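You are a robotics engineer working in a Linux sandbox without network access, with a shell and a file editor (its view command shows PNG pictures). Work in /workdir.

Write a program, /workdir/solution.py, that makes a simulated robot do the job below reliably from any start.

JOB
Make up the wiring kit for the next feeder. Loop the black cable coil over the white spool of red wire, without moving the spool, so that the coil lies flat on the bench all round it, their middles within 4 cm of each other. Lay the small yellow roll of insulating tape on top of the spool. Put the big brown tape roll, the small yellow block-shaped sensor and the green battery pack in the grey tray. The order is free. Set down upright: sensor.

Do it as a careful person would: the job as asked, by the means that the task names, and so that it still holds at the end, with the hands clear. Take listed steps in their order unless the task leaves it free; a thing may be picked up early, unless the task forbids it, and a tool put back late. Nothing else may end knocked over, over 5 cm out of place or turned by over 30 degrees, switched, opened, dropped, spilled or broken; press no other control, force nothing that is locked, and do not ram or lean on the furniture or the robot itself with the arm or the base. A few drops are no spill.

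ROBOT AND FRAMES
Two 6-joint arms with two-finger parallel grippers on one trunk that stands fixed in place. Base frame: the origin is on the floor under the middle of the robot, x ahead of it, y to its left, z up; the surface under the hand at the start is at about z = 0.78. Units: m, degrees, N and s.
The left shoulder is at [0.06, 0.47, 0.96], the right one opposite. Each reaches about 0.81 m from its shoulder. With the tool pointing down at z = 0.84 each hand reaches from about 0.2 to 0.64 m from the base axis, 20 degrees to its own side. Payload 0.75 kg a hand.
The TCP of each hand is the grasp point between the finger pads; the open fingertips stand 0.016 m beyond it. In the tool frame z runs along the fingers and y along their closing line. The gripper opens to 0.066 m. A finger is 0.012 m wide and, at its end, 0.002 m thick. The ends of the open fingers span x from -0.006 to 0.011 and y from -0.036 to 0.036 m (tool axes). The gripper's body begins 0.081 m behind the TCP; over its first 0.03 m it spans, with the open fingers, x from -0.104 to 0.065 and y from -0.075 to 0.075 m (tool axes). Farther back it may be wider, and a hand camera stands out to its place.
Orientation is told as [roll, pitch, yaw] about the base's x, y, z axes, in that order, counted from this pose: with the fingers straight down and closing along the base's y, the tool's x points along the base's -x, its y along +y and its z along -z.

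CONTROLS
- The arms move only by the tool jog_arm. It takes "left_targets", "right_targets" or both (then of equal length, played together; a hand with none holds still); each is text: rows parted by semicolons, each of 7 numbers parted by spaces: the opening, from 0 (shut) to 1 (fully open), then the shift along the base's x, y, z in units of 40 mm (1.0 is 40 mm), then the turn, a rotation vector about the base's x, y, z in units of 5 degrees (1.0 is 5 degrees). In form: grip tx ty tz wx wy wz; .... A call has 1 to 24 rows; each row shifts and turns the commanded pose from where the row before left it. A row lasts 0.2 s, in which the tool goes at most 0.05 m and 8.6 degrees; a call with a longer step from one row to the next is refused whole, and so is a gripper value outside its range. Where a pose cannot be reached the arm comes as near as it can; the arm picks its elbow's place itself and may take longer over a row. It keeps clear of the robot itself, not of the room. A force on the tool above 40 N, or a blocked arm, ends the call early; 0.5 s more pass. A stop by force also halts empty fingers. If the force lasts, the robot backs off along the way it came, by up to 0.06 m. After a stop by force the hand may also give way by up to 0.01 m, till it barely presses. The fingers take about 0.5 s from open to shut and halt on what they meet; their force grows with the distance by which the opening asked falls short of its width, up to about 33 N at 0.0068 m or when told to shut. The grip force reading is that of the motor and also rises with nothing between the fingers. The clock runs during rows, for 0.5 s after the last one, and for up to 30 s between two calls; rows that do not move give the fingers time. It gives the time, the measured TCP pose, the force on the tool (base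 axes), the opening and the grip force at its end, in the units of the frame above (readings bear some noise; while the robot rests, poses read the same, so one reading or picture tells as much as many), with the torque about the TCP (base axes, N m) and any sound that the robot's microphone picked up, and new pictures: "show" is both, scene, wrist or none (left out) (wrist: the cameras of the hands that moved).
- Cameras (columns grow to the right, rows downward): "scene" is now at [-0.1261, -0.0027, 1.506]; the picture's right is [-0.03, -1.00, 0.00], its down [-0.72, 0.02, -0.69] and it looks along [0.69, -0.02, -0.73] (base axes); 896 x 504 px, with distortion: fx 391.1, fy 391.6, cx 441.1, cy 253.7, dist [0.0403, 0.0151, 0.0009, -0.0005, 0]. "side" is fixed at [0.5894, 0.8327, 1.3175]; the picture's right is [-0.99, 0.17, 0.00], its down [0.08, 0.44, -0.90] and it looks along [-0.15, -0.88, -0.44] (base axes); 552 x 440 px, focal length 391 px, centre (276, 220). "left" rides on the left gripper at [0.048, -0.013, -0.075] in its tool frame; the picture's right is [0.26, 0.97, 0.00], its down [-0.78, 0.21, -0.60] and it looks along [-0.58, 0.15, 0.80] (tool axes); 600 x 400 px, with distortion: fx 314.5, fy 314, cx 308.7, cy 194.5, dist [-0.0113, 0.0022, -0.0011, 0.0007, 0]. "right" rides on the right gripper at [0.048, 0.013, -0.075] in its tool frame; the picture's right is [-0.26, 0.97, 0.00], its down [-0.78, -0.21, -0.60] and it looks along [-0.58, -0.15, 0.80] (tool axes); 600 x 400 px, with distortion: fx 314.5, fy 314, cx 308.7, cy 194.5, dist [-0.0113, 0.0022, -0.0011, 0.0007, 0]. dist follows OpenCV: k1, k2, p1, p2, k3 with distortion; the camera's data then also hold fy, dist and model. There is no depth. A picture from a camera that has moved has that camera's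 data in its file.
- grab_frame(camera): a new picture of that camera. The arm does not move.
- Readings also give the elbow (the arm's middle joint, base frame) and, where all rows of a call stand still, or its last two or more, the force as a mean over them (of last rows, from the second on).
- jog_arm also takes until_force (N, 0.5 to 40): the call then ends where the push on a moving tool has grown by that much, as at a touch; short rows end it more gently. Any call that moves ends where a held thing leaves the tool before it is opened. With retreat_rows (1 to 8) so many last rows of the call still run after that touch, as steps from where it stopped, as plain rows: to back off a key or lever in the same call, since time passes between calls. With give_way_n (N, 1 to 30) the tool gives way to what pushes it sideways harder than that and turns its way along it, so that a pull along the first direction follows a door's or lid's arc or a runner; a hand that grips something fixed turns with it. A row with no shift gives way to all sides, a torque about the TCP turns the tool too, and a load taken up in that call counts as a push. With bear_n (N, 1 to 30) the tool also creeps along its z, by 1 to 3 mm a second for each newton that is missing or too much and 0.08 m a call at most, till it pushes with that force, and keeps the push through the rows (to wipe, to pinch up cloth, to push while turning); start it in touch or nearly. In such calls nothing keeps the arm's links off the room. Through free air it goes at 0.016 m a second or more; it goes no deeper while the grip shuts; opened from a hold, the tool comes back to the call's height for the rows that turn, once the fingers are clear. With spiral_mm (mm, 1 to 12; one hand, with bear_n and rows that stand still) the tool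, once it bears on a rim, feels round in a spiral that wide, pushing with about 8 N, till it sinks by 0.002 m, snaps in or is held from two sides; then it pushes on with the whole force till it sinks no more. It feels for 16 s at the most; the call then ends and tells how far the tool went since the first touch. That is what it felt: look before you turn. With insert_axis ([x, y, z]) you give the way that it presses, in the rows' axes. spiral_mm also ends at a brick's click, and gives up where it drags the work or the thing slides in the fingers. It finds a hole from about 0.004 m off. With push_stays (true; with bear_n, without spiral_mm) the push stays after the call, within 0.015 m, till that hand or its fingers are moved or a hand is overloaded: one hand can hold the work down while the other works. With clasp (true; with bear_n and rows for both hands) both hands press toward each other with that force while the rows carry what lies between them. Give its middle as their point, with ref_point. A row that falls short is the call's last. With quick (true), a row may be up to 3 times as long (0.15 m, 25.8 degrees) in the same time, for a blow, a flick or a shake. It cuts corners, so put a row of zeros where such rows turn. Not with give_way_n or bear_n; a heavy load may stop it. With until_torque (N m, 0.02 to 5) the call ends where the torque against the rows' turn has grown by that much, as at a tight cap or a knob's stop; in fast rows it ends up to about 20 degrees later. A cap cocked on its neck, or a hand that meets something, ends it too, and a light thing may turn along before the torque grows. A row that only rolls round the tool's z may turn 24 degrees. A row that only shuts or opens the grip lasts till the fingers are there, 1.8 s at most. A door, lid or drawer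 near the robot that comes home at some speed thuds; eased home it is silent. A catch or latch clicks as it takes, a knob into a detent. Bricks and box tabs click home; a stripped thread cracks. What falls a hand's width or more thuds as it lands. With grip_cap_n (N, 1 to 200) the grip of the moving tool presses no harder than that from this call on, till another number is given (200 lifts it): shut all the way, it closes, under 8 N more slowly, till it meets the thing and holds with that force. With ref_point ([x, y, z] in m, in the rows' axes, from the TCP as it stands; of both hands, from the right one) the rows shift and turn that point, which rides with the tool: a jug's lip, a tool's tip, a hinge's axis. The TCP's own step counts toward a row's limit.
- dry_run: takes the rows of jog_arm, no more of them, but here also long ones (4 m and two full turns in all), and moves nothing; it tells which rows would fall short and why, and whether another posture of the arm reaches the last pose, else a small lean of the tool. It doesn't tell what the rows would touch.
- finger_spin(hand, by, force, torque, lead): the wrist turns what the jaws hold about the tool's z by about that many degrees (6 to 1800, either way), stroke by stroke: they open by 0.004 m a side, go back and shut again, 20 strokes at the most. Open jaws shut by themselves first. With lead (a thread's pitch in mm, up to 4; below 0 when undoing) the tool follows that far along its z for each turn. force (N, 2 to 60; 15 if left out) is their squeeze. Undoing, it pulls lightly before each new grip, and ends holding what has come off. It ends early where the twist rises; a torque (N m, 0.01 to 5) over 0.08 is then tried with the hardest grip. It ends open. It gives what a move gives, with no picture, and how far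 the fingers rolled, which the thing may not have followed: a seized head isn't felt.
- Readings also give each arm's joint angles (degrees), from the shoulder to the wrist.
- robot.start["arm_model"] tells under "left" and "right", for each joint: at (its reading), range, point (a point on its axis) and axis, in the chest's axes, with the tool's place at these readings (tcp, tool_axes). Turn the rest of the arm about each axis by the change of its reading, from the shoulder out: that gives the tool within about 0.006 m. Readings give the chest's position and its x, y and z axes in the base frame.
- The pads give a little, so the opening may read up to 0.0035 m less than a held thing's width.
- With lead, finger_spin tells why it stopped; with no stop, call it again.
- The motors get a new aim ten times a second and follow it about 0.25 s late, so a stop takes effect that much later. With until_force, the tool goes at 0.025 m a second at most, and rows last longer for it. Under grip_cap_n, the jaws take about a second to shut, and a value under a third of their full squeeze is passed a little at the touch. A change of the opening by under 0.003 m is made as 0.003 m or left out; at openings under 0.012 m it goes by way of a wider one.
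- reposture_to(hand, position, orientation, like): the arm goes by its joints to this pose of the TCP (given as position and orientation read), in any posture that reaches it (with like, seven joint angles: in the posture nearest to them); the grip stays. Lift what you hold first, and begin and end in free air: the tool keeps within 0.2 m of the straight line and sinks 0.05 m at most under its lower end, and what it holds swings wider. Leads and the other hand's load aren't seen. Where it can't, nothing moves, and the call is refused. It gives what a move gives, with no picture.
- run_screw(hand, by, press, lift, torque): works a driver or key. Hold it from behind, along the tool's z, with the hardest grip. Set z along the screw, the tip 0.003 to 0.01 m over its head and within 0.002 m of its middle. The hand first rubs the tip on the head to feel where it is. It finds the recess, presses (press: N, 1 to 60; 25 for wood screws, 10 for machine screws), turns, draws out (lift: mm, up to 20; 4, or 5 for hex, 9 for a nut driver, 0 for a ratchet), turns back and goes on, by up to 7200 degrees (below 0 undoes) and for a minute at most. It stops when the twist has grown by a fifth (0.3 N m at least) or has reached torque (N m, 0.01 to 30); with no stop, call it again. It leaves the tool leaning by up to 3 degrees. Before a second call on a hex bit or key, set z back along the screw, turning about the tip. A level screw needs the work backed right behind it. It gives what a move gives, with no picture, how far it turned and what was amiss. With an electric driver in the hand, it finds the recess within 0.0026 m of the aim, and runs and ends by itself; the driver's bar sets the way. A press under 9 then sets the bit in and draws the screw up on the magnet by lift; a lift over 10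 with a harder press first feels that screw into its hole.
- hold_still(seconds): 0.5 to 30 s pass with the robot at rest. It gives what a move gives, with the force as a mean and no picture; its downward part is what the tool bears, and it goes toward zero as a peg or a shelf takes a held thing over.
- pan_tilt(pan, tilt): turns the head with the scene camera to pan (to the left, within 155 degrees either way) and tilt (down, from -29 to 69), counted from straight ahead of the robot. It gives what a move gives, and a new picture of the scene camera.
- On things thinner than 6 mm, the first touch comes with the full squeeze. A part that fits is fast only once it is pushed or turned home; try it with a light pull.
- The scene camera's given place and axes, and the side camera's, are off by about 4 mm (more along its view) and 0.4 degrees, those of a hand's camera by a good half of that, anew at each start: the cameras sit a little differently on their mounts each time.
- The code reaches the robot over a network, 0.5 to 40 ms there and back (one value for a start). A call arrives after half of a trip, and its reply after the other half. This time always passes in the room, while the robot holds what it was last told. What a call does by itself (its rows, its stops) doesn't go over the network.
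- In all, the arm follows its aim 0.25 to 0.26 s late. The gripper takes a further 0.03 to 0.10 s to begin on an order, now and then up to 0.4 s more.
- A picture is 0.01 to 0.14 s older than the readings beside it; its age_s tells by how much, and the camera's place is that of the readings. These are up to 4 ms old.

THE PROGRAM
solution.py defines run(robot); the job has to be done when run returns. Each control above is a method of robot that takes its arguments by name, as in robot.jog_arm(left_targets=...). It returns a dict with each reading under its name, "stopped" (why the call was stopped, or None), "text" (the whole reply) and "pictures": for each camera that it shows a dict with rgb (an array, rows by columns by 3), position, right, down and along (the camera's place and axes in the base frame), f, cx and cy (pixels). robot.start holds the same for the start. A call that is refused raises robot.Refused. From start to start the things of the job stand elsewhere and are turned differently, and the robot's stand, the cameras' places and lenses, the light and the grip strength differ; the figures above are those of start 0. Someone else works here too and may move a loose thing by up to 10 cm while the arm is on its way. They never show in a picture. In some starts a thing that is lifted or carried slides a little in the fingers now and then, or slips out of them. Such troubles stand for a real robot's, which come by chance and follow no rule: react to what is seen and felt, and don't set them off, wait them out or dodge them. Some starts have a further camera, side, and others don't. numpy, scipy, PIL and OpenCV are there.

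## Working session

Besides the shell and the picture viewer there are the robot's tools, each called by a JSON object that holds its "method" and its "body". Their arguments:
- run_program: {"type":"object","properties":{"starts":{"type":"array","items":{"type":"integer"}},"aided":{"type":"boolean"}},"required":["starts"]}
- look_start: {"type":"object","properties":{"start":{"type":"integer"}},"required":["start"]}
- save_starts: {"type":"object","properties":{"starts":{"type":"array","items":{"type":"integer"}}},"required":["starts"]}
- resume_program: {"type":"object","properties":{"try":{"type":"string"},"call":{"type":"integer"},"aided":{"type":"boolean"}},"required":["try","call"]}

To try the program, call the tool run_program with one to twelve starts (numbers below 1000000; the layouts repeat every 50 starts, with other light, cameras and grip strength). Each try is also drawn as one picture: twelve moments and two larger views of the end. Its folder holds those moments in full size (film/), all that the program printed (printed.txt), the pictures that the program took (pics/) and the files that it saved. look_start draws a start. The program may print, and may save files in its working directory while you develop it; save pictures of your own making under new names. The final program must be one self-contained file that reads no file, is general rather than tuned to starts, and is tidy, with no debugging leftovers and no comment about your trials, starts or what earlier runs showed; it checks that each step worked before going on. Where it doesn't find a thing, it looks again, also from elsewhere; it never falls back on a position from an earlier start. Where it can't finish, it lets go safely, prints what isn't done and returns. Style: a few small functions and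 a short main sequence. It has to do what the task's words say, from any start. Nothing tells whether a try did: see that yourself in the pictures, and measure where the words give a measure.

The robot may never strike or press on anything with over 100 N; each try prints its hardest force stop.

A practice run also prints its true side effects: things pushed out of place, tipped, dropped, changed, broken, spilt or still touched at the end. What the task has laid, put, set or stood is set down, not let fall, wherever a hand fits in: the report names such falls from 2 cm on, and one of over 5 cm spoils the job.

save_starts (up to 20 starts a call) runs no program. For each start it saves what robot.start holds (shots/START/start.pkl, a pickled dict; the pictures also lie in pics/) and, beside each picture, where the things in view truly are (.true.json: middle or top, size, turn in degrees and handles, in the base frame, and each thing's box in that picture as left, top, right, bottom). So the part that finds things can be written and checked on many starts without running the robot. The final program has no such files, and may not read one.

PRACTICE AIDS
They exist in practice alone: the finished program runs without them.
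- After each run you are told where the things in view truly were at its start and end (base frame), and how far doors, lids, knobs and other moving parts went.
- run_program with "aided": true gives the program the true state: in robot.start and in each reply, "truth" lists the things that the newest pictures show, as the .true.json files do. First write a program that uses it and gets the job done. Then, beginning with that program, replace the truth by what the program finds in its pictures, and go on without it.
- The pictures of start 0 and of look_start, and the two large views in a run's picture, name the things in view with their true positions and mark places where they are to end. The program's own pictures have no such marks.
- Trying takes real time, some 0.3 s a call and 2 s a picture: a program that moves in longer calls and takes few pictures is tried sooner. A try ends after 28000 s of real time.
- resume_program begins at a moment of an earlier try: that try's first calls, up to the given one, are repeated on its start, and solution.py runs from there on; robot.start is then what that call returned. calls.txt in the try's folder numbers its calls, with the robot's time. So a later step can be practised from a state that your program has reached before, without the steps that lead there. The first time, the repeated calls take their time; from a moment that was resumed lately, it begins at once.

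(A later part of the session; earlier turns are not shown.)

```bash
cd /workdir; cat src/g_plan.py src/h_arm.py
```

```text
# ---------------------------------------------------------------- planning

TILTS = (-20, -10, 0, 10, 20, 28, 35, 42, 48)
YAWS = np.arange(0, 360, 15)
ROOM_TO_TAKE, ROOM_TO_LEAVE, RUN_UP, COIL_LEAN = 0.022, 0.009, 0.014, 8
RISES = {"coil": 0.105, "tape": 0.035, "tray": 0.045}
Plan = collections.namedtuple("Plan", "cost side grasp width goal")
Goals = collections.namedtuple("Goals", "poses costs")
NO_PLAN = Plan(np.inf, None, None, None, None)


def shortfall(value, wanted, least):
    """A cost that is 0 from the wanted value up, 4 at the least value and endless below that."""
    return np.where(value < least, np.inf, 4 * ramp(value, wanted, least)**2)


def pinches(points, rotations):
    return rigid(points - rotations @ PAD, rotations)


def box_grasps(name):
    """Grasps across the narrow sides of a box, from all round."""
    half_x, half_y, _, _, height, _ = BULKS[name]
    grasps, widths = [], []
    for axes, width in ((np.eye(3), 2 * half_y), (turn("Z", 90), 2 * half_x), (turn("X", 90), height)):
        if width < 0.055:
            flips, tilts, backs = grid((0, 180), np.arange(0, 360, 7.5), (0.005, 0.01) if name == "sensor" else 0.01)
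            rotations = axes @ turn("ZY", flips, tilts) @ FINGERS_DOWN
            grasps.append(pinches(UP * height / 2 - rotations[..., 2] * backs[:, None], rotations))
            widths += [width] * len(tilts)
    return np.concatenate(grasps), np.array(widths)


def wall_grasps(name):
    """Grasps of a ring's or the tray's wall, all the way round."""
    if name == "tray":
        spots = [(x, y, 0.021, 0) for x in np.linspace(-0.07, 0.07, 7) for y in (-0.068, 0.068)]
        spots, width = np.array(spots + [(x, y, 0.021, 90) for x in (-0.098, 0.098) for y in (-0.04, -0.02, 0, 0.02, 0.04)]), 0.005
    else:
        _, _, inside, outside, _, _ = BULKS[name]
        height = {"roll": 0.04, "tape": 0.017, "coil": 0.021}[name]
        spots, width = np.c_[circle((outside - inside) / 2, height, len(YAWS)), YAWS + 90], outside + inside
    spot, flips, tilts = grid(range(len(spots)), (0, 180), {"coil": (-8, 0, 8), "roll": TILTS[:-2]}.get(name, TILTS))
    leans = np.where(flips, -COIL_LEAN, COIL_LEAN) * (name == "coil")
    rotations = turn("ZYX", spots[spot, 3] + flips, -tilts, leans) @ FINGERS_DOWN
    return pinches(spots[spot, :3] + rotations[..., 2] * 0.016 * (name == "roll"), rotations), np.full(len(spot), width)


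def grasps_of(name):
    """Tool poses in a thing's frame, and how wide the thing is at each."""
    return box_grasps(name) if name in BOXES else wall_grasps(name)


def hand_points(opening):
    """Points on the fingers and on the gripper's body, in the tool frame."""
    fingers = []
    for sign in (-1, 1):
        tip, middle, root = finger_sections(FINGER, opening, sign)
        loops = np.vstack([np.linspace(tip, middle, 4), np.linspace(middle, root, 3)[1:]])
        fingers.append(loops.reshape(-1, 3))
    front = np.column_stack(grid(np.linspace(-0.104, 0.065, 6), np.linspace(-0.075, 0.075, 7), -0.081))
    flanks = np.column_stack(grid((-0.104, 0.065), np.linspace(-0.075, 0.075, 5), (-0.111, -0.14)))
    camera = np.column_stack(grid(0.055, (-0.03, 0, 0.03), -0.068))
    return np.vstack(fingers), np.vstack([front, flanks, camera])


def footprint(name, rest):
    """Points that cover a thing as seen from above, a little over its foot."""
    hull = cv2.convexHull(apply(rest, SHAPES[name].corners)[:, :2].astype(np.float32))[:, 0]
    ends = zip(hull, np.roll(hull, 1, 0))
    rim = np.vstack([np.linspace(a, b, int(np.linalg.norm(b - a) / 0.008) + 1, endpoint=False) for a, b in ends])
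    rings = [rim] + [rim.mean(0) + (rim[::3] - rim.mean(0)) * k for k in (0.8, 0.58, 0.25)[:2 if name == "coil" else 3]]
    return np.pad(np.vstack(rings), ((0, 0), (0, 1)), constant_values=0.018)


def clearance(obstacles, points):
    distances = [distance_to(name, pose, points).min(-1) for name, pose in obstacles]
    return np.min([np.ones(points.shape[:-2]), *distances], axis=0)


def obstacles_for(layout, name):
    return [(other, pose) for other, pose in layout.items() if other != name]


def viewpoint(tools, distance):
    """Back along the fingers, from where the hand's camera shows what they are about to take."""
    return shifted(tools, tools[..., :3, 0] * 0.008 - tools[..., :3, 2] * distance)


def reach_cost(side, tools, *others):
    """How awkward tool poses are, together with the other poses that go with them."""
    leaning = ((180 - tilt_of(tools)) / 45)**2 + 2 * np.maximum(tools[:, 2, 0], 0)**2
    return leaning + 0.4 * shortfall(joint_margin(joints_for(side, np.stack([tools, *others]))).min(0), 14, 0)


def crowding_cost(obstacles, tools, openings):
    """How near the hand comes to the bench, to other things and to the robot's trunk at these tool poses."""
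    cost = np.zeros(len(tools))
    for opening in np.unique(openings):
        chosen = openings == opening
        fingers, body = (apply(tools[chosen], points) for points in hand_points(opening))
        cost[chosen] = (shortfall(clearance(obstacles, fingers), 0.011, 0.001)
                        + shortfall(fingers[..., 2].min(-1) - BENCH, 0.004, 0.002)
                        + shortfall(np.minimum(clearance(obstacles, body), body[..., 2].min(-1) - BENCH - 0.01), 0.025, 0.002)
                        + shortfall(body[..., 0].min(-1), 0.16, 0.125))
    return cost


def taking_cost(obstacles, side, tools, widths):
    costs = reach_cost(side, tools, shifted(tools, UP * 0.05), viewpoint(tools, 0.11))
    usable = np.isfinite(costs)
    costs[usable] += crowding_cost(obstacles, tools[usable], np.minimum(widths[usable] + ROOM_TO_TAKE, FULL_OPENING))
    return costs


def best_placing(layout, name, side, grasps, widths, costs, goals, arrivals=None):
    """The best pairing of one of the grasps with one of the goals; the tool may arrive elsewhere than it ends."""
    grasp, goal = grid(np.flatnonzero(np.isfinite(costs)), np.flatnonzero(np.isfinite(goals.costs)))
    if not len(grasp):
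        return NO_PLAN
    tools = goals.poses[goal] @ grasps[grasp]
    hovers = shifted(tools if arrivals is None else goals.poses[goal] @ arrivals[grasp], UP * RISES.get(name, 0.065))
    total = costs[grasp] + goals.costs[goal] + reach_cost(side, tools, hovers)
    total += np.sum(((joints_for(side, tools) - joints_for(side, layout[name] @ grasps)[grasp]) / 200)**2, -1)
    plan = NO_PLAN
    for batch in np.array_split(np.argsort(total), len(total) // 1500 + 1)[:8]:
        if total[batch[0]] + 1 < plan.cost:
            total[batch] += crowding_cost(obstacles_for(layout, name), tools[batch], widths[grasp[batch]] + ROOM_TO_LEAVE)
            k = batch[total[batch].argmin()]
            plan = best_of(plan, Plan(total[k], side, grasps[grasp[k]], widths[grasp[k]], goals.poses[goal[k]]))
    return plan


def best_of(*plans):
    return min(plans, key=lambda plan: plan.cost)


def plan_move(layout, name, goals, holds=None):
    """The best hand, grasp and goal for a thing that stands somewhere."""
    grasps, widths = holds or grasps_of(name)
    costs = {side: taking_cost(obstacles_for(layout, name), side, layout[name] @ grasps, widths) for side in SIDES}
    return best_of(*(best_placing(layout, name, side, grasps, widths, costs[side], goals) for side in SIDES))


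def cheapest(poses, costs, groups, count):
    """The cheapest few goals of each group."""
    kept = np.concatenate([np.flatnonzero(groups == group)[np.argsort(costs[groups == group])[:count]]
                           for group in np.unique(groups)])
    kept = kept[np.isfinite(costs[kept])]
    return Goals(poses[kept], costs[kept])


def varied(goals, variants, costs=0):
    """Each goal with each of the variants, which are poses in the goal's own frame."""
    return Goals((goals.poses[:, None] @ variants).reshape(-1, 4, 4), (goals.costs[:, None] + costs + np.zeros(len(variants))).ravel())


def resting(name, pose):
    """A thing at the origin, resting on the face that is lowest in this pose."""
    rest = set_on(name, rigid((0, 0, 0), pose[:3, :3]), 0)
    level = rest[:3, 0] if abs(rest[2, 0]) < 0.5 else rest[:3, 2]
    return standing(0, 0, 0, -bearing(level)) @ centred(name, rest)


def bench_goals(layout, name, rest):
    """Free places on the bench, where both arms are at ease."""
    x, y = grid(np.arange(0.29, 0.5, 0.025), np.arange(-0.33, 0.34, 0.03))
    places = standing(x, y, BENCH)
    obstacles = obstacles_for(layout, name) + [("coil", layout["spool"])] * ("spool" in layout and name != "coil")
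    rim = footprint(name, rest)
    rim = np.vstack([rim, circle(np.linalg.norm(rim[:, :2], axis=1).max(), 0.018)])
    costs = shortfall(clearance(obstacles, apply(places, rim)), 0.04, 0.006) + apart(places, layout[name])
    return varied(cheapest(places, costs, np.round(y / 0.15), 5), standing(0, 0, 0, YAWS) @ rest)


def stopover_goals(layout, name, goals):
    """Places on the bench from which one of the hands brings a thing to its goals with ease."""
    (grasps, widths), rest = grasps_of(name), resting(name, layout[name])
    on_bench = crowding_cost([], shifted(rest, [0.5, 0, BENCH]) @ grasps, widths)
    last = best_of(*(best_placing(layout, name, side, grasps, widths, on_bench, goals) for side in SIDES))
    poses, costs = bench_goals(layout, name, rest)
    if last.goal is None:
        return Goals(poses, costs + np.inf)
    widths = np.full(len(poses), last.width)
    return Goals(poses, costs + taking_cost(obstacles_for(layout, name), last.side, poses @ last.grasp, widths) + last.cost + 2)


def loading_shoulder(tray):
    return SHOULDERS["left" if tray[1, 3] > -0.005 else "right"]


def roll_berth(tray):
    """The roll's place in the tray's frame: at the end that is farther from the arm that loads it."""
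    shoulder = apply(inverse(tray), loading_shoulder(tray)[None])[0]
    return standing(-0.039 * np.sign(shoulder[0]), 0, TRAY_FLOOR)


def tray_goals(layout, name, packed):
    """Free places in the tray that leave room for what is still to come."""
    tray, berth = layout["tray"], roll_berth(layout["tray"])
    rest = resting(name, layout[name] if name == "battery" else np.eye(4))
    obstacles = [(other, pose) for other, pose in obstacles_for(layout, name) if apart(pose, tray) < 0.12]
    if name != "roll":
        obstacles.append(("berth", layout["roll"] if "roll" in packed else tray @ berth))
    x, y, yaws = grid(np.arange(-0.08, 0.081, 0.004), np.arange(-0.048, 0.049, 0.004), 0 if name in ROUND else YAWS[:12])
    places = tray @ standing(x, y, TRAY_FLOOR, yaws)
    costs = shortfall(clearance(obstacles, apply(places, footprint(name, rest))), 0.011, 0.002)
    if name == "roll":
        costs += np.interp(np.abs(x - berth[0, 3]), (0, 0.012, 0.09), (0, 1.5, 2.5)) * (len(packed) < 2)
    elif not {"sensor", "battery"} & set(packed):
        costs += ramp(np.abs(y), 0.045 if name == "sensor" else 0.03, 0.01) * 3
    groups, count, turns = (np.round(x / 0.012), 8, YAWS) if name in ROUND else (yaws, 30, np.array([0, 180]))
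    return varied(cheapest(places, costs, groups, count), standing(0, 0, 0, turns) @ rest)


def plan_nudge(layout):
    """The plan to push the roll on to its berth with the shut fingertips, if it stands short of it."""
    roll, tray = layout["roll"], layout["tray"]
    way = tray[:3, 0] * (roll_berth(tray) - inverse(tray) @ roll)[0, 3]
    if np.linalg.norm(way) < 0.011:
        return NO_PLAN
    rotations = turn("ZY", *grid(YAWS, np.negative(TILTS))) @ FINGERS_DOWN
    rotations = rotations[rotations[..., 2] @ way >= 0]
    tools = rigid(roll[:3, 3] - unit(way) * (0.052 + RUN_UP) + UP * 0.034 - rotations @ FINGERTIP, rotations)
    goals = Goals(shifted(roll, way + unit(way) * RUN_UP)[None], np.zeros(1))
    return plan_move(layout, "roll", goals, (inverse(roll) @ tools, np.zeros(len(tools))))


def spool_top_goals(layout):
    return Goals(standing(*layout["spool"][:2, 3], BENCH + SPOOL_HEIGHT, YAWS), np.zeros(len(YAWS)))


def round_spool_goals(layout):
    x, y = grid(*[np.arange(-0.012, 0.013, 0.004)] * 2)
    places = standing(layout["spool"][0, 3] + x, layout["spool"][1, 3] + y, BENCH)
    others = [(name, pose) for name, pose in obstacles_for(layout, "coil") if apart(pose, layout["spool"]) > 0.04]
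    costs = (shortfall(clearance(others, apply(places, footprint("coil", np.eye(4)))), 0.008, 0.001)
             + shortfall(0.017 - np.hypot(x, y), 0.017, 0.004))
    heights, yaws = grid((0, 0.008, 0.016), YAWS)
    return varied(cheapest(places, costs, 0 * x, 16), standing(0, 0, heights, yaws), heights * 100)


def tray_trouble(layout, trays):
    """What it costs to leave the tray at these poses: it may be in the coil's way, or far from the arm that loads it."""
    gap = distance_to("coil", layout["spool"], apply(trays, footprint("tray", np.eye(4)))).min(-1)
    far = np.linalg.norm((trays @ roll_berth(layout["tray"]))[..., :2, 3] - loading_shoulder(layout["tray"])[:2], axis=-1)
    return (np.maximum(0.008 - gap, 0) / 0.005)**2 + (np.maximum(far - 0.675, 0) / 0.02)**2


def tray_shift_goals(layout):
    """Places for the tray that are still well within its own place."""
    home = layout["tray"]
    x, y, yaws = grid(*[np.arange(-0.04, 0.041, 0.005)] * 2, np.arange(-20, 21, 5))
    trays = standing(home[0, 3] + x, home[1, 3] + y, BENCH, yaw_of(home) + yaws)
    room = clearance(obstacles_for(layout, "tray"), apply(trays, footprint("tray", np.eye(4))))
    costs = (tray_trouble(layout, trays) + shortfall(0.0395 - np.hypot(x, y), 0.0395, 0) / 4 + (yaws / 25)**2
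             + shortfall(room, 0.012, 0.003))
    return cheapest(trays, costs, yaws, 8)


KIT, OTHER_BOX = ("roll", "sensor", "battery"), {"sensor": "battery", "battery": "sensor"}
BASES = {"tape": "spool", "coil": "spool", "roll": "tray", "sensor": "tray", "battery": "tray"}


def is_in_place(layout, name):
    if not {name, BASES[name]} <= set(layout):
        return False
    pose, base = layout[name], layout[BASES[name]]
    foot = apply(pose, SHAPES[name].corners)[:, 2].min() - BENCH
    if name == "tape":
        return apart(pose, base) < 0.02 and abs(foot - SPOOL_HEIGHT) < 0.01
    if name == "coil":
        return apart(pose, base) < 0.028 and foot < 0.01 and tilt_of(pose) < 6
    inside = outside_rectangle(apply(inverse(base) @ pose, SHAPES[name].corners)[:, :2], TRAY_INSIDE).max() < 0.004
    return inside and foot < 0.014 and (name != "sensor" or tilt_of(pose) < 10)


def is_toppled(layout, name):
    return name == "sensor" and tilt_of(layout[name]) > 60


def goals_for(layout, name):
    """Where a thing is to go next; a sensor that lies is first stood up on the bench, a quarter turn at a time."""
    if is_toppled(layout, name):
        goals = bench_goals(layout, name, resting(name, rigid(rotation=turn("X", 90 * (tilt_of(layout[name]) > 135)))))
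        leans = np.array([[0, 16, -16, 0, 0], [0, 0, 0, 16, -16]])
        return varied(goals, rigid(UP * 0.004 * leans.any(0)[:, None], turn("XY", *leans)), leans.any(0))
    if name in KIT:
        return tray_goals(layout, name, [other for other in KIT if other != name and is_in_place(layout, other)])
    return spool_top_goals(layout) if name == "tape" else round_spool_goals(layout)


def plan_box(layout, name, goals, plan_to, worst=15):
    """Of the plans for each side of the tray and each way round, the one that leaves the other box the easiest way in."""
    def total(plan):
        after = {**layout, name: plan.goal}
        return np.inf if plan.goal is None else plan.cost + min(best_route(after, OTHER_BOX[name], plan_move).cost, worst)

    local = inverse(layout["tray"]) @ goals.poses
    groups = 2 * (local[:, 1, 3] > 0) + (np.abs(local[:, 0, 0]) > 0.7)
    plans = [plan_to(layout, name, Goals(goals.poses, np.where(groups == group, goals.costs, np.inf))) for group in range(4)]
    return min([NO_PLAN, *plans], key=total)


def best_route(layout, name, plan_to):
    """The plan to a thing's goal or, where that is too awkward, to a stopover on the bench."""
    if not {name, BASES[name]} <= set(layout):
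        return NO_PLAN
    goals = goals_for(layout, name)
    if OTHER_BOX.get(name) in layout and not is_in_place(layout, OTHER_BOX[name]) and not is_toppled(layout, name):
        direct = plan_box(layout, name, goals, plan_to)
    else:
        direct = plan_to(layout, name, goals)
    return direct if direct.cost < 7 else best_of(direct, plan_to(layout, name, stopover_goals(layout, name, goals)))


# ---------------------------------------------------------------- moving

FRICTION = np.array([0.1, 0.8, 0.35, 0.1, 0.15, 0.05])
LONGEST_REACH, TRAVEL_REACH = 0.577, 0.569
PARKED = {"left": rigid([0.3, 0.55, 1.06], turn("Z", 10) @ FINGERS_DOWN),
          "right": rigid([0.3, -0.55, 1.06], turn("Z", -10) @ FINGERS_DOWN)}


def within_reach(side, tool, reach=LONGEST_REACH):
    """The pose, drawn toward the shoulder if need be."""
    wrist = tool[:3, 3] - HAND * tool[:3, 2] - SHOULDERS[side]
    excess = np.hypot(*wrist[:2]) - np.sqrt(reach**2 - wrist[2]**2)
    return shifted(tool, -max(excess, 0) * unit(wrist * [1, 1, 0]))


class Arm:
    """Moves one hand to true poses, making up for the joints' offsets, softness and friction."""

    def __init__(self, robot, world, side):
        self.robot, self.world, self.side = robot, world, side
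        self.grip, self.parked = min(world.width(side) / FULL_OPENING, 1), False
        self.aim, self.slack = self.read_joints(), np.zeros(6)

    def read_joints(self):
        return joints_for(self.side, read_pose(self.world.reply, self.side))

    @property
    def tool(self):
        return self.world.tool(self.side)

    @property
    def load(self):
        return next((name for name, holder in self.world.holders.items() if holder == self.side), None)

    def has_lost_load(self):
        return self.load not in (None, "tray") and self.world.width(self.side) < 0.005

    def points(self):
        """Points of the hand and of what it holds, in the tool frame."""
        load = [apply(inverse(self.tool) @ self.world.pose(self.load), SHAPES[self.load].corners)] if self.load else []
        return np.vstack([*hand_points(self.world.width(self.side)), *load])

    def send(self, steps, **options):
        rows = [" ".join(f"{value:.4f}" for value in (self.grip, *step[:3] / 0.04, *np.degrees(step[3:]) / 5)) for step in steps]
        for first in range(0, len(rows), 24):
            try:
                self.world.reply = self.robot.jog_arm(**{self.side + "_targets": ";".join(rows[first:first + 24])}, **options)
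                trouble = self.world.reply["stopped"]
            except self.robot.Refused as refusal:
                trouble = f"refused: {refusal}"
            if trouble:
                self.aim, self.slack = self.read_joints(), np.zeros(6)
                raise Setback(f"the {self.side} arm stopped: {trouble}")

    def set_opening(self, opening):
        self.grip = min(opening / FULL_OPENING, 1)
        self.rest()

    def rest(self):
        self.send(np.zeros((3, 6)))

    def take_pictures(self):
        self.send(np.zeros((1, 6)), show="both")

    def follow(self, path, pace=0.028):
        """Runs through a list of true joint angles, easing in and out, at pace metres a row at most."""
        now = self.read_joints()
        path = np.vstack([now, np.clip(path - self.world.offsets(self.side), JOINTS_LOW - 8, JOINTS_HIGH + 5)])
        tools = tool_at(self.side, path)
        steps = np.array([step_between(*pair) for pair in zip(tools, tools[1:])])
        effort = np.r_[0, np.cumsum(np.max([np.linalg.norm(steps[:, :3], axis=1) / pace, np.linalg.norm(steps[:, 3:], axis=1) / 0.1,
                                            np.abs(np.diff(path, axis=0)).max(1) / 7], 0))]
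        speeds = np.ones(int(effort[-1] + 2.2))
        speeds[[0, -1]] = 0.4
        marks = np.cumsum(speeds) / speeds.sum() * effort[-1]
        aims, sag = [tool_at(self.side, self.aim)], self.aim - now - FRICTION * self.slack
        for joints in np.column_stack([np.interp(marks, effort, angles) for angles in path.T]):
            self.slack, now = np.clip(self.slack + (joints - now) / 0.25, -1, 1), joints
            self.aim = joints + sag + FRICTION * self.slack
            aims.append(tool_at(self.side, self.aim))
        self.parked = False
        self.send([step_between(*pair) for pair in zip(aims, aims[1:])] + [np.zeros(6)])

    def line(self, start, end):
        step = step_between(start, end)
        return np.array([joints_for(self.side, within_reach(self.side, stepped(start, step * k))) for k in np.linspace(0, 1, 9)[1:]])

    def miss(self, goal):
        """How far the hand is from a pose, with a degree counted as 2 mm."""
        step = step_between(self.tool, within_reach(self.side, goal))
        return max(np.linalg.norm(step[:3]), np.degrees(np.linalg.norm(step[3:])) * 0.002)

    def move(self, goal, tolerance=0.002, pace=0.015, tries=5):
        """Goes straight to a pose, and corrects until it is there."""
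        for _ in range(tries):
            if self.miss(goal) > tolerance:
                self.follow(self.line(self.tool, goal), pace)

    @property
    def travel_height(self):
        """The lowest that any part may pass over the bench; the coil may yet sag."""
        return BENCH + (0.135 if self.load == "coil" else 0.11)

    def raised(self, tool):
        rise = max(self.travel_height - apply(tool, self.points())[:, 2].min(), 0)
        return within_reach(self.side, shifted(tool, UP * rise), TRAVEL_REACH)

    def travel(self, goal, tolerance=0.004):
        """Goes up, over everything on the bench and down to a pose."""
        if self.miss(goal) > 0.03:
            self.move(self.raised(self.tool), 0.012, tries=3)
            start, end, points = self.tool, self.raised(goal), self.points()
            path = np.linspace(joints_for(self.side, start), joints_for(self.side, end), 25)
            for _ in range(3):
                tools = tool_at(self.side, path)
                rise = np.maximum(np.linspace(start[2, 3], end[2, 3], len(path)) - tools[:, 2, 3],
                                  self.travel_height - apply(tools, points)[..., 2].min(1))
                path[:, :3] = [joints_for(self.side, within_reach(self.side, shifted(tool, UP * up)))[:3] for tool, up in zip(tools, rise)]
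            self.follow(path[1:])
        self.move(goal, tolerance)

    def park(self):
        if not self.parked:
            self.travel(PARKED[self.side], 0.05)
            self.parked = True
```

```bash
cd /workdir; cat src/i_job.py src/z_dev.py
```

```text
# ---------------------------------------------------------------- handling

def look(arm, watched=None):
    arm.take_pictures()
    if arm.has_lost_load():
        raise Setback(f"the {arm.load} slipped out of the fingers")
    if arm.load:
        arm.world.loosen(arm.load, grip_doubt(arm.world.poses[arm.load], 0.4))
    return take_in(arm.world, arm.side, watched)


def confirm(arm, names, allowed, watched=None):
    """Looks, and makes sure that these things are where they were."""
    news = look(arm, watched)
    for name in names:
        if news[name] not in allowed:
            if news[name] != "moved":
                arm.world.forget(name)
            raise Setback(f"the {name} is not where it was ({news[name]})")


def clear_of_things(arm, tool):
    """The pose, raised until the hand is well clear of everything."""
    obstacles, points = obstacles_for(arm.world.layout(), arm.load), arm.points()
    while clearance(obstacles, apply(tool, points)) < 0.018:
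        tool = shifted(tool, UP * 0.005)
    return tool


def finger_depth(name, pose, tool):
    """How far the fingertips reach below the top of a thing."""
    return apply(pose, SHAPES[name].corners)[:, 2].max() - apply(tool, hand_points(FULL_OPENING)[0])[:, 2].min()


def above(name, pose, tool, margin):
    return shifted(tool, UP * (finger_depth(name, pose, tool) + margin))


def pick_up(arm, name, plan):
    world = arm.world

    def grasp():
        return world.pose(name) @ plan.grasp

    arm.set_opening(plan.width + ROOM_TO_TAKE)
    arm.travel(clear_of_things(arm, viewpoint(grasp(), 0.11)), 0.01)
    confirm(arm, [name], ("there",), watched=name)
    arm.move(above(name, world.pose(name), grasp(), 0.012), 0.004)
    confirm(arm, [name], ("there", "hidden"))
    arm.move(above(name, world.pose(name), grasp(), 0.008), pace=0.01)
    arm.move(grasp(), pace=0.008, tries=2)
    confirm(arm, [name], ("there", "hidden", "gone"))
    arm.move(grasp(), tries=3)
    off = step_between(np.eye(4), inverse(grasp()) @ arm.tool)
    if np.linalg.norm(off[:3]) > 0.007:
        raise Setback(f"the fingers did not get round the {name}")
    arm.set_opening(0)
    if not -0.007 < world.width(arm.side) - plan.width < 0.006:
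        world.forget(name)
        raise Setback(f"the fingers did not close on the {name}")
    held = inverse(plan.grasp @ stepped(np.eye(4), off * [1, 0, 1, 0, 1, 0]))
    world.assume(name, held, grip_doubt(held, 1), arm.side)
    world.loosen(arm.side, np.diag([0.05, 0.15, 0.15, 0.3, 0.3, 0.3])**2)


def lift(arm):
    """Raises the load, and sees how it has settled in the fingers."""
    high = arm.raised(arm.tool)
    arm.move(shifted(arm.tool, UP * min(high[2, 3] - arm.tool[2, 3], 0.03)), 0.01, 0.008, 2)
    arm.move(high, 0.012, tries=2)
    arm.world.loosen(arm.load, grip_doubt(arm.world.poses[arm.load], 1))
    look(arm)


def lift_firmly(arm):
    """Lifts the load; if it has slid toward the fingertips, it is set back to be taken again."""
    name, world = arm.load, arm.world
    origin, tool = world.pose(name), arm.tool
    lift(arm)
    if finger_depth(name, origin, origin @ inverse(world.pose(name)) @ arm.tool) < 0.68 * finger_depth(name, origin, tool):
        lower(arm, origin)
        let_go(arm)
        raise Setback(f"the {name} slid in the fingers")


def low_side(coil):
    """The lowest point of a coil's middle line, in its own frame."""
    return unit(coil[..., 2:3, :3] * [-1, -1, 0]) * COIL_MIDDLE + UP * 0.025


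def plan_setting_down(arm, to_bench):
    """The goal for the load, which may land at a tilt and settle flat between the pads; the coil lands on its low side."""
    name, layout = arm.load, arm.world.layout()
    held = inverse(arm.tool) @ layout[name]

    def arrival(grasps):
        low = low_side(grasps @ held)
        return shifted(grasps, (low - apply(grasps @ held, low))[..., 0, :] * (name == "coil"))

    def plan_to(layout, name, goals, angles=np.arange(-8, 9, 4)):
        rises = np.union1d(angles, np.arange(20, 170 - tilt_of(held), 10)) if name == "coil" else 0
        settled, sizes = slips(held, rises, angles, 0)
        grasps, widths = inverse(settled), np.full(len(sizes), arm.world.width(arm.side))
        costs = np.where(sizes < 2 * angles.max(), (sizes * 2 / angles.max())**2, sizes / 15)
        return best_placing(layout, name, arm.side, grasps, widths, costs, goals, arrival(grasps))

    plan = NO_PLAN if to_bench else best_route(layout, name, plan_to)
    if plan.goal is None:
        plan = plan_to(layout, name, bench_goals(layout, name, resting(name, layout[name])), np.arange(-40, 41, 10))
    if plan.goal is None:
        raise Setback(f"there is no way to set the {name} down")
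    return plan.goal @ arrival(plan.grasp) @ held


def carry(arm, to_bench=False):
    """Brings the load over its goal, and returns that goal."""
    name = arm.load
    for attempt in range(5):
        goal = plan_setting_down(arm, to_bench)
        hover = shifted(goal @ inverse(arm.world.pose(name)) @ arm.tool, UP * RISES.get(name, 0.065))
        if attempt and arm.miss(hover) < 0.02 * attempt:
            arm.move(hover)
            return goal
        arm.travel(hover)
        look(arm)
    raise Setback(f"the {name} did not get over its place")


def lower(arm, goal):
    """Lowers the load to its goal, which goes with the spool or tray that it belongs to, and on until it rests."""
    name, world = arm.load, arm.world
    bases = {base: world.pose(base) for base in world.poses if base == BASES[name] and apart(goal, world.pose(base)) < 0.12}

    def tool(height):
        place = next((world.pose(base) @ inverse(before) @ goal for base, before in bases.items()), goal)
        return shifted(place @ inverse(world.pose(name)) @ arm.tool, UP * height)

    for height in (RISES.get(name, 0.065) * 0.7, 0.012):
        arm.move(tool(height), pace=0.01, tries=2)
        confirm(arm, [*bases, name], ("there", "hidden"))
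        arm.move(tool(height), pace=0.01, tries=2)
        if apart(arm.tool, tool(0)) > 0.011:
            raise Setback(f"the {name} is not over its place")
    arm.move(tool(0.004), pace=0.005, tries=2)
    if name == "coil":
        lay_flat(arm)
    press_home(arm)


def lay_flat(arm):
    """Lets the coil down about its low side, so that it turns back between the pads."""
    pose, tool = arm.world.pose("coil"), arm.tool
    low, pad = apply(pose, low_side(pose))[0], apply(tool, PAD[None])[0]
    back = Rotation.align_vectors([UP], [pose[:3, 2]])[0].as_rotvec()
    turns = Rotation.from_rotvec(np.linspace(0, 1, 7)[1:, None] * back).as_matrix()
    tools = shifted(tool, turns @ (pad - low) + low - pad)
    arm.follow(joints_for(arm.side, tools), 0.008)
    held = inverse(tools[-1]) @ rigid(low - turns[-1] @ low, turns[-1]) @ pose
    arm.world.assume("coil", held, grip_doubt(held, 1), arm.side)


def press_home(arm):
    """Sinks in small steps until the load, or a fingertip, rests."""
    level, stalls = support_level(arm.world, arm.load, arm.world.pose(arm.load)), 0

    def gap():
        return apply(arm.tool, arm.points())[:, 2].min() - level

    while stalls < np.clip(gap() / 0.003, 1, 3) and gap() > -0.008:
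        before = arm.tool
        arm.follow(arm.line(before, shifted(before, -UP * 0.004)), 0.003)
        stalls = stalls + 1 if before[2, 3] - arm.tool[2, 3] < 0.0015 else 0
    if gap() > 0.014:
        raise Setback(f"the {arm.load} is caught on something")


def let_go(arm):
    name, world = arm.load, arm.world
    pose, tool = world.pose(name), arm.tool
    world.assume(name, set_on(name, pose, support_level(world, name, pose)), doubt(0.004, 0.0005, 0.3, 0.1 if name in ROUND else 4))
    arm.set_opening(world.width(arm.side) + ROOM_TO_LEAVE + 0.001)
    arm.move(above(name, pose, tool, 0.02), 0.008, 0.01, 4)
    arm.move(clear_of_things(arm, viewpoint(tool, 0.1)), 0.015, tries=2)
    arm.set_opening(FULL_OPENING)
    confirm(arm, [name], ("there", "moved"))


def move_thing(arm, name, plan):
    pick_up(arm, name, plan)
    lift_firmly(arm)
    lower(arm, carry(arm))
    let_go(arm)


def nudge(arm, name, plan):
    """Pushes a thing along with the shut fingertips."""
    world, way = arm.world, plan.goal[:3, 3] - arm.world.pose(name)[:3, 3]
    arm.set_opening(0)
    arm.travel(clear_of_things(arm, viewpoint(world.pose(name) @ plan.grasp, 0.08)), 0.01)
    confirm(arm, [name], ("there", "hidden"))
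    start = world.pose(name) @ plan.grasp
    arm.move(above(name, world.pose(name), start, 0.012), 0.004)
    arm.move(start, pace=0.008, tries=3)
    arm.move(shifted(start, way), 0.004, 0.008, 3)
    world.assume(name, shifted(world.pose(name), way - unit(way) * RUN_UP), doubt(0.008, 0.0005, 0.3, 0.1))
    arm.move(clear_of_things(arm, viewpoint(arm.tool, 0.1)), 0.015, tries=2)
    confirm(arm, [name], ("there", "moved"))


def recover(arm):
    """After a setback: notes a lost load, and frees and raises an empty hand."""
    arm.rest()
    if arm.has_lost_load():
        arm.world.forget(arm.load)
    if arm.load == "tray":
        let_go(arm)
    if not arm.load and not arm.parked:
        if arm.grip == 0:
            arm.set_opening(arm.world.width(arm.side) + ROOM_TO_LEAVE)
        arm.move(arm.raised(arm.tool), 0.012, 0.01, 3)


def give_up(arm):
    """Sets the load on the bench or, failing that, on whatever lies under it."""
    try:
        lift(arm)
        lower(arm, carry(arm, to_bench=True))
    except Setback:
        with contextlib.suppress(Setback):
            press_home(arm)
    let_go(arm)


# ---------------------------------------------------------------- the job

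MOST_STEPS, MOST_TRIES = 45, 7
LOOKOUTS = [(side, rigid([x, y, 1.03], turn("Y", -tilt) @ FINGERS_DOWN))
            for side, y in (("left", 0.22), ("right", -0.22)) for x, tilt in ((0.2, 0), (0.45, 10))]
WORDS = {"tape": "the insulating tape is not on the spool", "coil": "the coil is not round the spool",
         "roll": "the tape roll is not in the tray", "sensor": "the sensor is not upright in the tray",
         "battery": "the battery pack is not in the tray"}


class Job:
    def __init__(self, robot):
        self.robot, self.world = robot, World(robot.start)
        self.arms = {side: Arm(robot, self.world, side) for side in SIDES}
        self.tries, self.surveyed = collections.Counter(), False
        for side in SIDES:
            self.world.calibrate_hand_camera(side)

    def missing(self):
        return [name for name in SEARCH_ORDER if name not in self.world.poses and name != "stamp"]

    def not_done(self):
        return [name for name in BASES if self.world.holders.get(name) or not is_in_place(self.world.layout(), name)]

    def survey(self, doubted=()):
        """Looks over the bench with the head, then with the hands for what is doubted or was not made out."""
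        world, qualities = self.world, {}
        for arm in self.arms.values():
            arm.park()
        world.reply = self.robot.pan_tilt(pan=0, tilt=50)
        view = world.view("scene")
        for name in SEARCH_ORDER:
            if name in world.poses and not world.holders[name] and (name in doubted or track(world, view, name) == "gone"):
                world.forget(name)
            if name not in world.poses:
                qualities[name] = find(world, view, name)
        for side, lookout in LOOKOUTS:
            unsure = [name for name in qualities if name != "stamp"
                      and qualities[name] < (0.6 if name in doubted else 0.4 + 0.04 * self.tries[name])]
            if unsure and not self.arms[side].load:
                arm = self.use(side)
                arm.travel(lookout, 0.02)
                arm.set_opening(FULL_OPENING)
                arm.take_pictures()
                view = world.view(side)
                for name in unsure:
                    qualities[name] = max(qualities[name], find(world, view, name, max(qualities[name], FAIR_MATCH)))
        self.surveyed = True

    def use(self, side):
        """One arm, with the other out of its way."""
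        self.arms["left" if side == "right" else "right"].park()
        return self.arms[side]

    def choose(self):
        """The next action, the thing that it is for and its plan; the tray and what is in it make room if need be."""
        layout, to_do = self.world.layout(), self.not_done()
        options = []
        if {"tray", "spool"} <= set(layout) and set(KIT) <= set(to_do) and tray_trouble(layout, layout["tray"]) > 1.5:
            options.append((self.shift_tray, "tray", lambda: plan_move(layout, "tray", tray_shift_goals(layout))))
        if "roll" not in to_do and set(BOXES) <= set(to_do):
            options.append((nudge, "roll", lambda: plan_nudge(layout)))
        options += [(move_thing, name, lambda name=name: best_route(layout, name, plan_move)) for name in to_do]
        options += [(move_thing, name, lambda name=name: plan_box(layout, name, goals_for(layout, name), plan_move, np.inf))
                    for name in BOXES if to_do == [OTHER_BOX[name]]]
        for action, name, make_plan in options:
            plan = make_plan() if self.tries[name] < MOST_TRIES else NO_PLAN
            if plan.goal is not None:
                return action, name, plan
        return None, None, NO_PLAN

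    def shift_tray(self, arm, name, plan):
        """Drags the empty tray, and only once, so that it stays near its place."""
        pick_up(arm, name, plan)
        self.tries[name] = MOST_TRIES
        arm.move(shifted(plan.goal @ inverse(self.world.pose(name)) @ arm.tool, UP * 0.003), 0.003, 0.008, 3)
        let_go(arm)

    def resume(self, arm):
        """Goes on with a load that is still in the hand."""
        self.use(arm.side)
        self.tries[arm.load] += 0.5
        if self.tries[arm.load] > MOST_TRIES + 1:
            return give_up(arm)
        lift(arm)
        lower(arm, carry(arm, to_bench=self.tries[arm.load] % 3 == 0))
        let_go(arm)

    def step(self):
        """Does the next thing there is to do; false when a fresh look shows nothing more."""
        if self.missing() and not self.surveyed:
            self.survey()
        holding = [arm for arm in self.arms.values() if arm.load]
        action, name, plan = (None, None, NO_PLAN) if holding else self.choose()
        surveyed, self.surveyed = self.surveyed, False
        if holding:
            self.resume(holding[0])
        elif action:
            self.tries[name] += 1
            action(self.use(plan.side), name, plan)
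        elif surveyed:
            return False
        else:
            self.survey(self.not_done())
        return True

    def recover(self):
        for arm in self.arms.values():
            with contextlib.suppress(Setback):
                recover(arm)

    def finish(self):
        """Empties the hands, takes them clear and says what is not done."""
        for arm in self.arms.values():
            with contextlib.suppress(Setback):
                if arm.load:
                    give_up(arm)
            with contextlib.suppress(Setback):
                arm.park()
        print("Not done: " + "; ".join(WORDS[name] for name in self.not_done()) if self.not_done() else "The kit is made up.")


def run(robot):
    job = Job(robot)
    for _ in range(MOST_STEPS):
        try:
            if not job.step():
                break
        except (Setback, robot.Refused, ValueError, LookupError) as setback:
            print("Setback:", setback)
            job.recover()
    job.finish()


# ================= development logger
import sys, pickle, time, traceback, copy
NAMES={'coil':'tied cable coil','spool':'wire spool','tape':'insulating tape','roll':'tape roll','sensor':'new photo sensor','battery':'driver battery','tray':'parts tray','stamp':'rubber stamp'}
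LOG=[]; CALLS=[0]; _out=[None]
def say(*a): print(*a,file=_out[0],flush=True)
def _truth(world,name):
    a=[t for t in world.reply.get('truth',[]) if t['name']==NAMES[name] and 'centre' in t]
    return a[0] if a else None
def _err(world,name):
    a=_truth(world,name)
    if not a or name not in world.poses: return ''
    p=world.pose(name); c=apply(p,np.array([[0,0,BULKS[name][4]/2]]))[0]; e=np.round((c-a['centre'])*1000).astype(int)
    return f"e({e[0]},{e[1]},{e[2]}"+('' if name in ROUND else f",{wrapped(yaw_of(p)-a['yaw'],180):.0f}d")+(f" tilt {tilt_of(p):.0f}/{a['tilt']}" if a['tilt'] or tilt_of(p)>1.5 else '')+')'
_line=[]
def _wrap(fn,after=None,before=None):
    def g(*a,**k):
        if before: before(*a,**k)
        r=fn(*a,**k)
        if after: after(r,*a,**k)
        return r
    return g
_q=[0,0]
def _note(r,*a): _q[:]=r.match,r.shown
likeliest=_wrap(likeliest,lambda r,*a:_note(r[0])); best_anywhere=_wrap(best_anywhere,_note); World.learn=_wrap(World.learn,_note)
def _tr(r,world,view,name,*a):
    if r!='hidden': _line.append(f"{name[:4]}@{view.name[0]}{'*' if world.holders.get(name) else ''}:{'' if r=='there' else r if isinstance(r,str) else 'found'}{_q[0]:.2f}/{_q[1]:.1f}"+(_err(world,name) if view.name!='scene' or r!='there' or world.holders.get(name) else ''))
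track_held_coil=_wrap(track_held_coil,lambda r,w,v,h:_tr(r,w,v,'coil')); track=_wrap(track,_tr); track_held=_wrap(track_held,_tr); find=_wrap(find,_tr)
def _snap(world):
    return {k:(v if k=='reply' else copy.deepcopy(v)) for k,v in world.__dict__.items()}
def _flush(tag,world):
    say(f"  L{len(LOG)} c{CALLS[0]} t{world.reply['time']:.0f} {tag}",' '.join(_line)); _line.clear(); LOG.append((_pre[0],_snap(world)))
_pre=[None]
Arm.take_pictures=_wrap(Arm.take_pictures,lambda r,arm:_pre.__setitem__(0,_snap(arm.world)))
look=_wrap(look,lambda r,arm,*a:_flush(arm.side[0],arm.world))
Job.survey=_wrap(Job.survey,lambda r,j,*a:_flush('survey',j.world),lambda j,*a:_pre.__setitem__(0,_snap(j.world)))
def _cr(r,arm,*a,**k): say(f'    goal c{CALLS[0]} {arm.load} held',(inverse(arm.tool)@arm.world.pose(arm.load))[:3,3].round(3),'sag',round(180-tilt_of(r@inverse(arm.world.pose(arm.load))@arm.tool)),'q',joints_for(arm.side,arm.tool).round(),'z',r[2,3].round(3))
carry=_wrap(carry,_cr)
def _pl(r,job):
    act,name,p=r; name=name if act!=nudge else 'NUDGE'
    if np.isfinite(p.cost):
        t=p.goal@p.grasp; say(f'PLAN {name} {p.side} cost {p.cost:.1f} tilt {(180-tilt_of(t))*-np.sign(t[2,0]):.0f} w {p.width:.3f} q',joints_for(p.side,t).round(),'goal',p.goal[:3,3].round(3))
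    else: say('PLAN',name,'none')
Job.choose=_wrap(Job.choose,_pl)
def _mv(r,arm,goal,tolerance=.002,*a,**k):
    if arm.miss(goal)>tolerance*1.5 or VERBOSE:
        s=step_between(within_reach(arm.side,goal),arm.tool); say(f'    move c{CALLS[0]} tol {tolerance} miss',(s[:3]*1000).round(1),np.degrees(s[3:]).round(1),'F',arm.world.reply[arm.side+'_contact_force'])
VERBOSE=False
Arm.move=_wrap(Arm.move,_mv)
Arm.set_opening=_wrap(Arm.set_opening,lambda r,arm,o:say(f'    shut c{CALLS[0]} width',arm.world.width(arm.side),arm.world.reply[arm.side+'_grasp_force']) if o==0 else None)
let_go=_wrap(let_go,None,lambda arm:say(f'    let go c{CALLS[0]} {arm.load} lowest {1000*(apply(arm.world.pose(arm.load),SHAPES[arm.load].corners)[:,2].min()-support_level(arm.world,arm.load,arm.world.pose(arm.load))):.1f} tilt {tilt_of(arm.world.pose(arm.load)):.1f} F',arm.world.reply[arm.side+'_contact_force'],arm.world.width(arm.side)))
_step=Job.step
def _st(self):
    try: return _step(self)
    except Setback: raise
    except Exception: say('CRASH',traceback.format_exc()); raise
Job.step=_st
TRACE=[]; ARMS={}
Arm.__init__=_wrap(Arm.__init__,lambda r,arm,*a:ARMS.__setitem__(arm.side,arm))
class _Robot:
    def __init__(self,robot): self.r=robot; self.start=robot.start; self.Refused=robot.Refused
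    def __getattr__(self,k):
        def f(**a):
            CALLS[0]+=1; r=getattr(self.r,k)(**a)
            for s in SIDES:
                if s+'_targets' in a and s in ARMS: TRACE.append((CALLS[0],s,joints_for(s,read_pose(r,s)),ARMS[s].aim.copy(),r[s+'_contact_force'],ARMS[s].load,r[s+'_gripper_width'],bool(r.get('stopped'))))
            if r.get('stopped') or any(w in r.get('text','') for w in ('short','thud','sound')): say('    !!',CALLS[0],r.get('stopped'),[l for l in r['text'].split('\n') if any(w in l for w in ('short','thud','sound'))])
            return r
        return f
_run=run
def run(robot):
    _out[0]=sys.stdout=open('out.txt','w'); t=time.process_time()
    try: _run(_Robot(robot))
    except Exception: say(traceback.format_exc())
    say('cpu',round(time.process_time()-t),'calls',CALLS[0],'looks',len(LOG))
    for pair in LOG:
        for d in pair:
            for p in d['reply'].get('pictures',{}).values():
                if isinstance(p['rgb'],np.ndarray) and p['rgb'].ndim==3: p['rgb']=cv2.imencode('.png',p['rgb'])[1]
    pickle.dump(TRACE,open('trace.pkl','wb')); pickle.dump(LOG,open('log.pkl','wb'))
```

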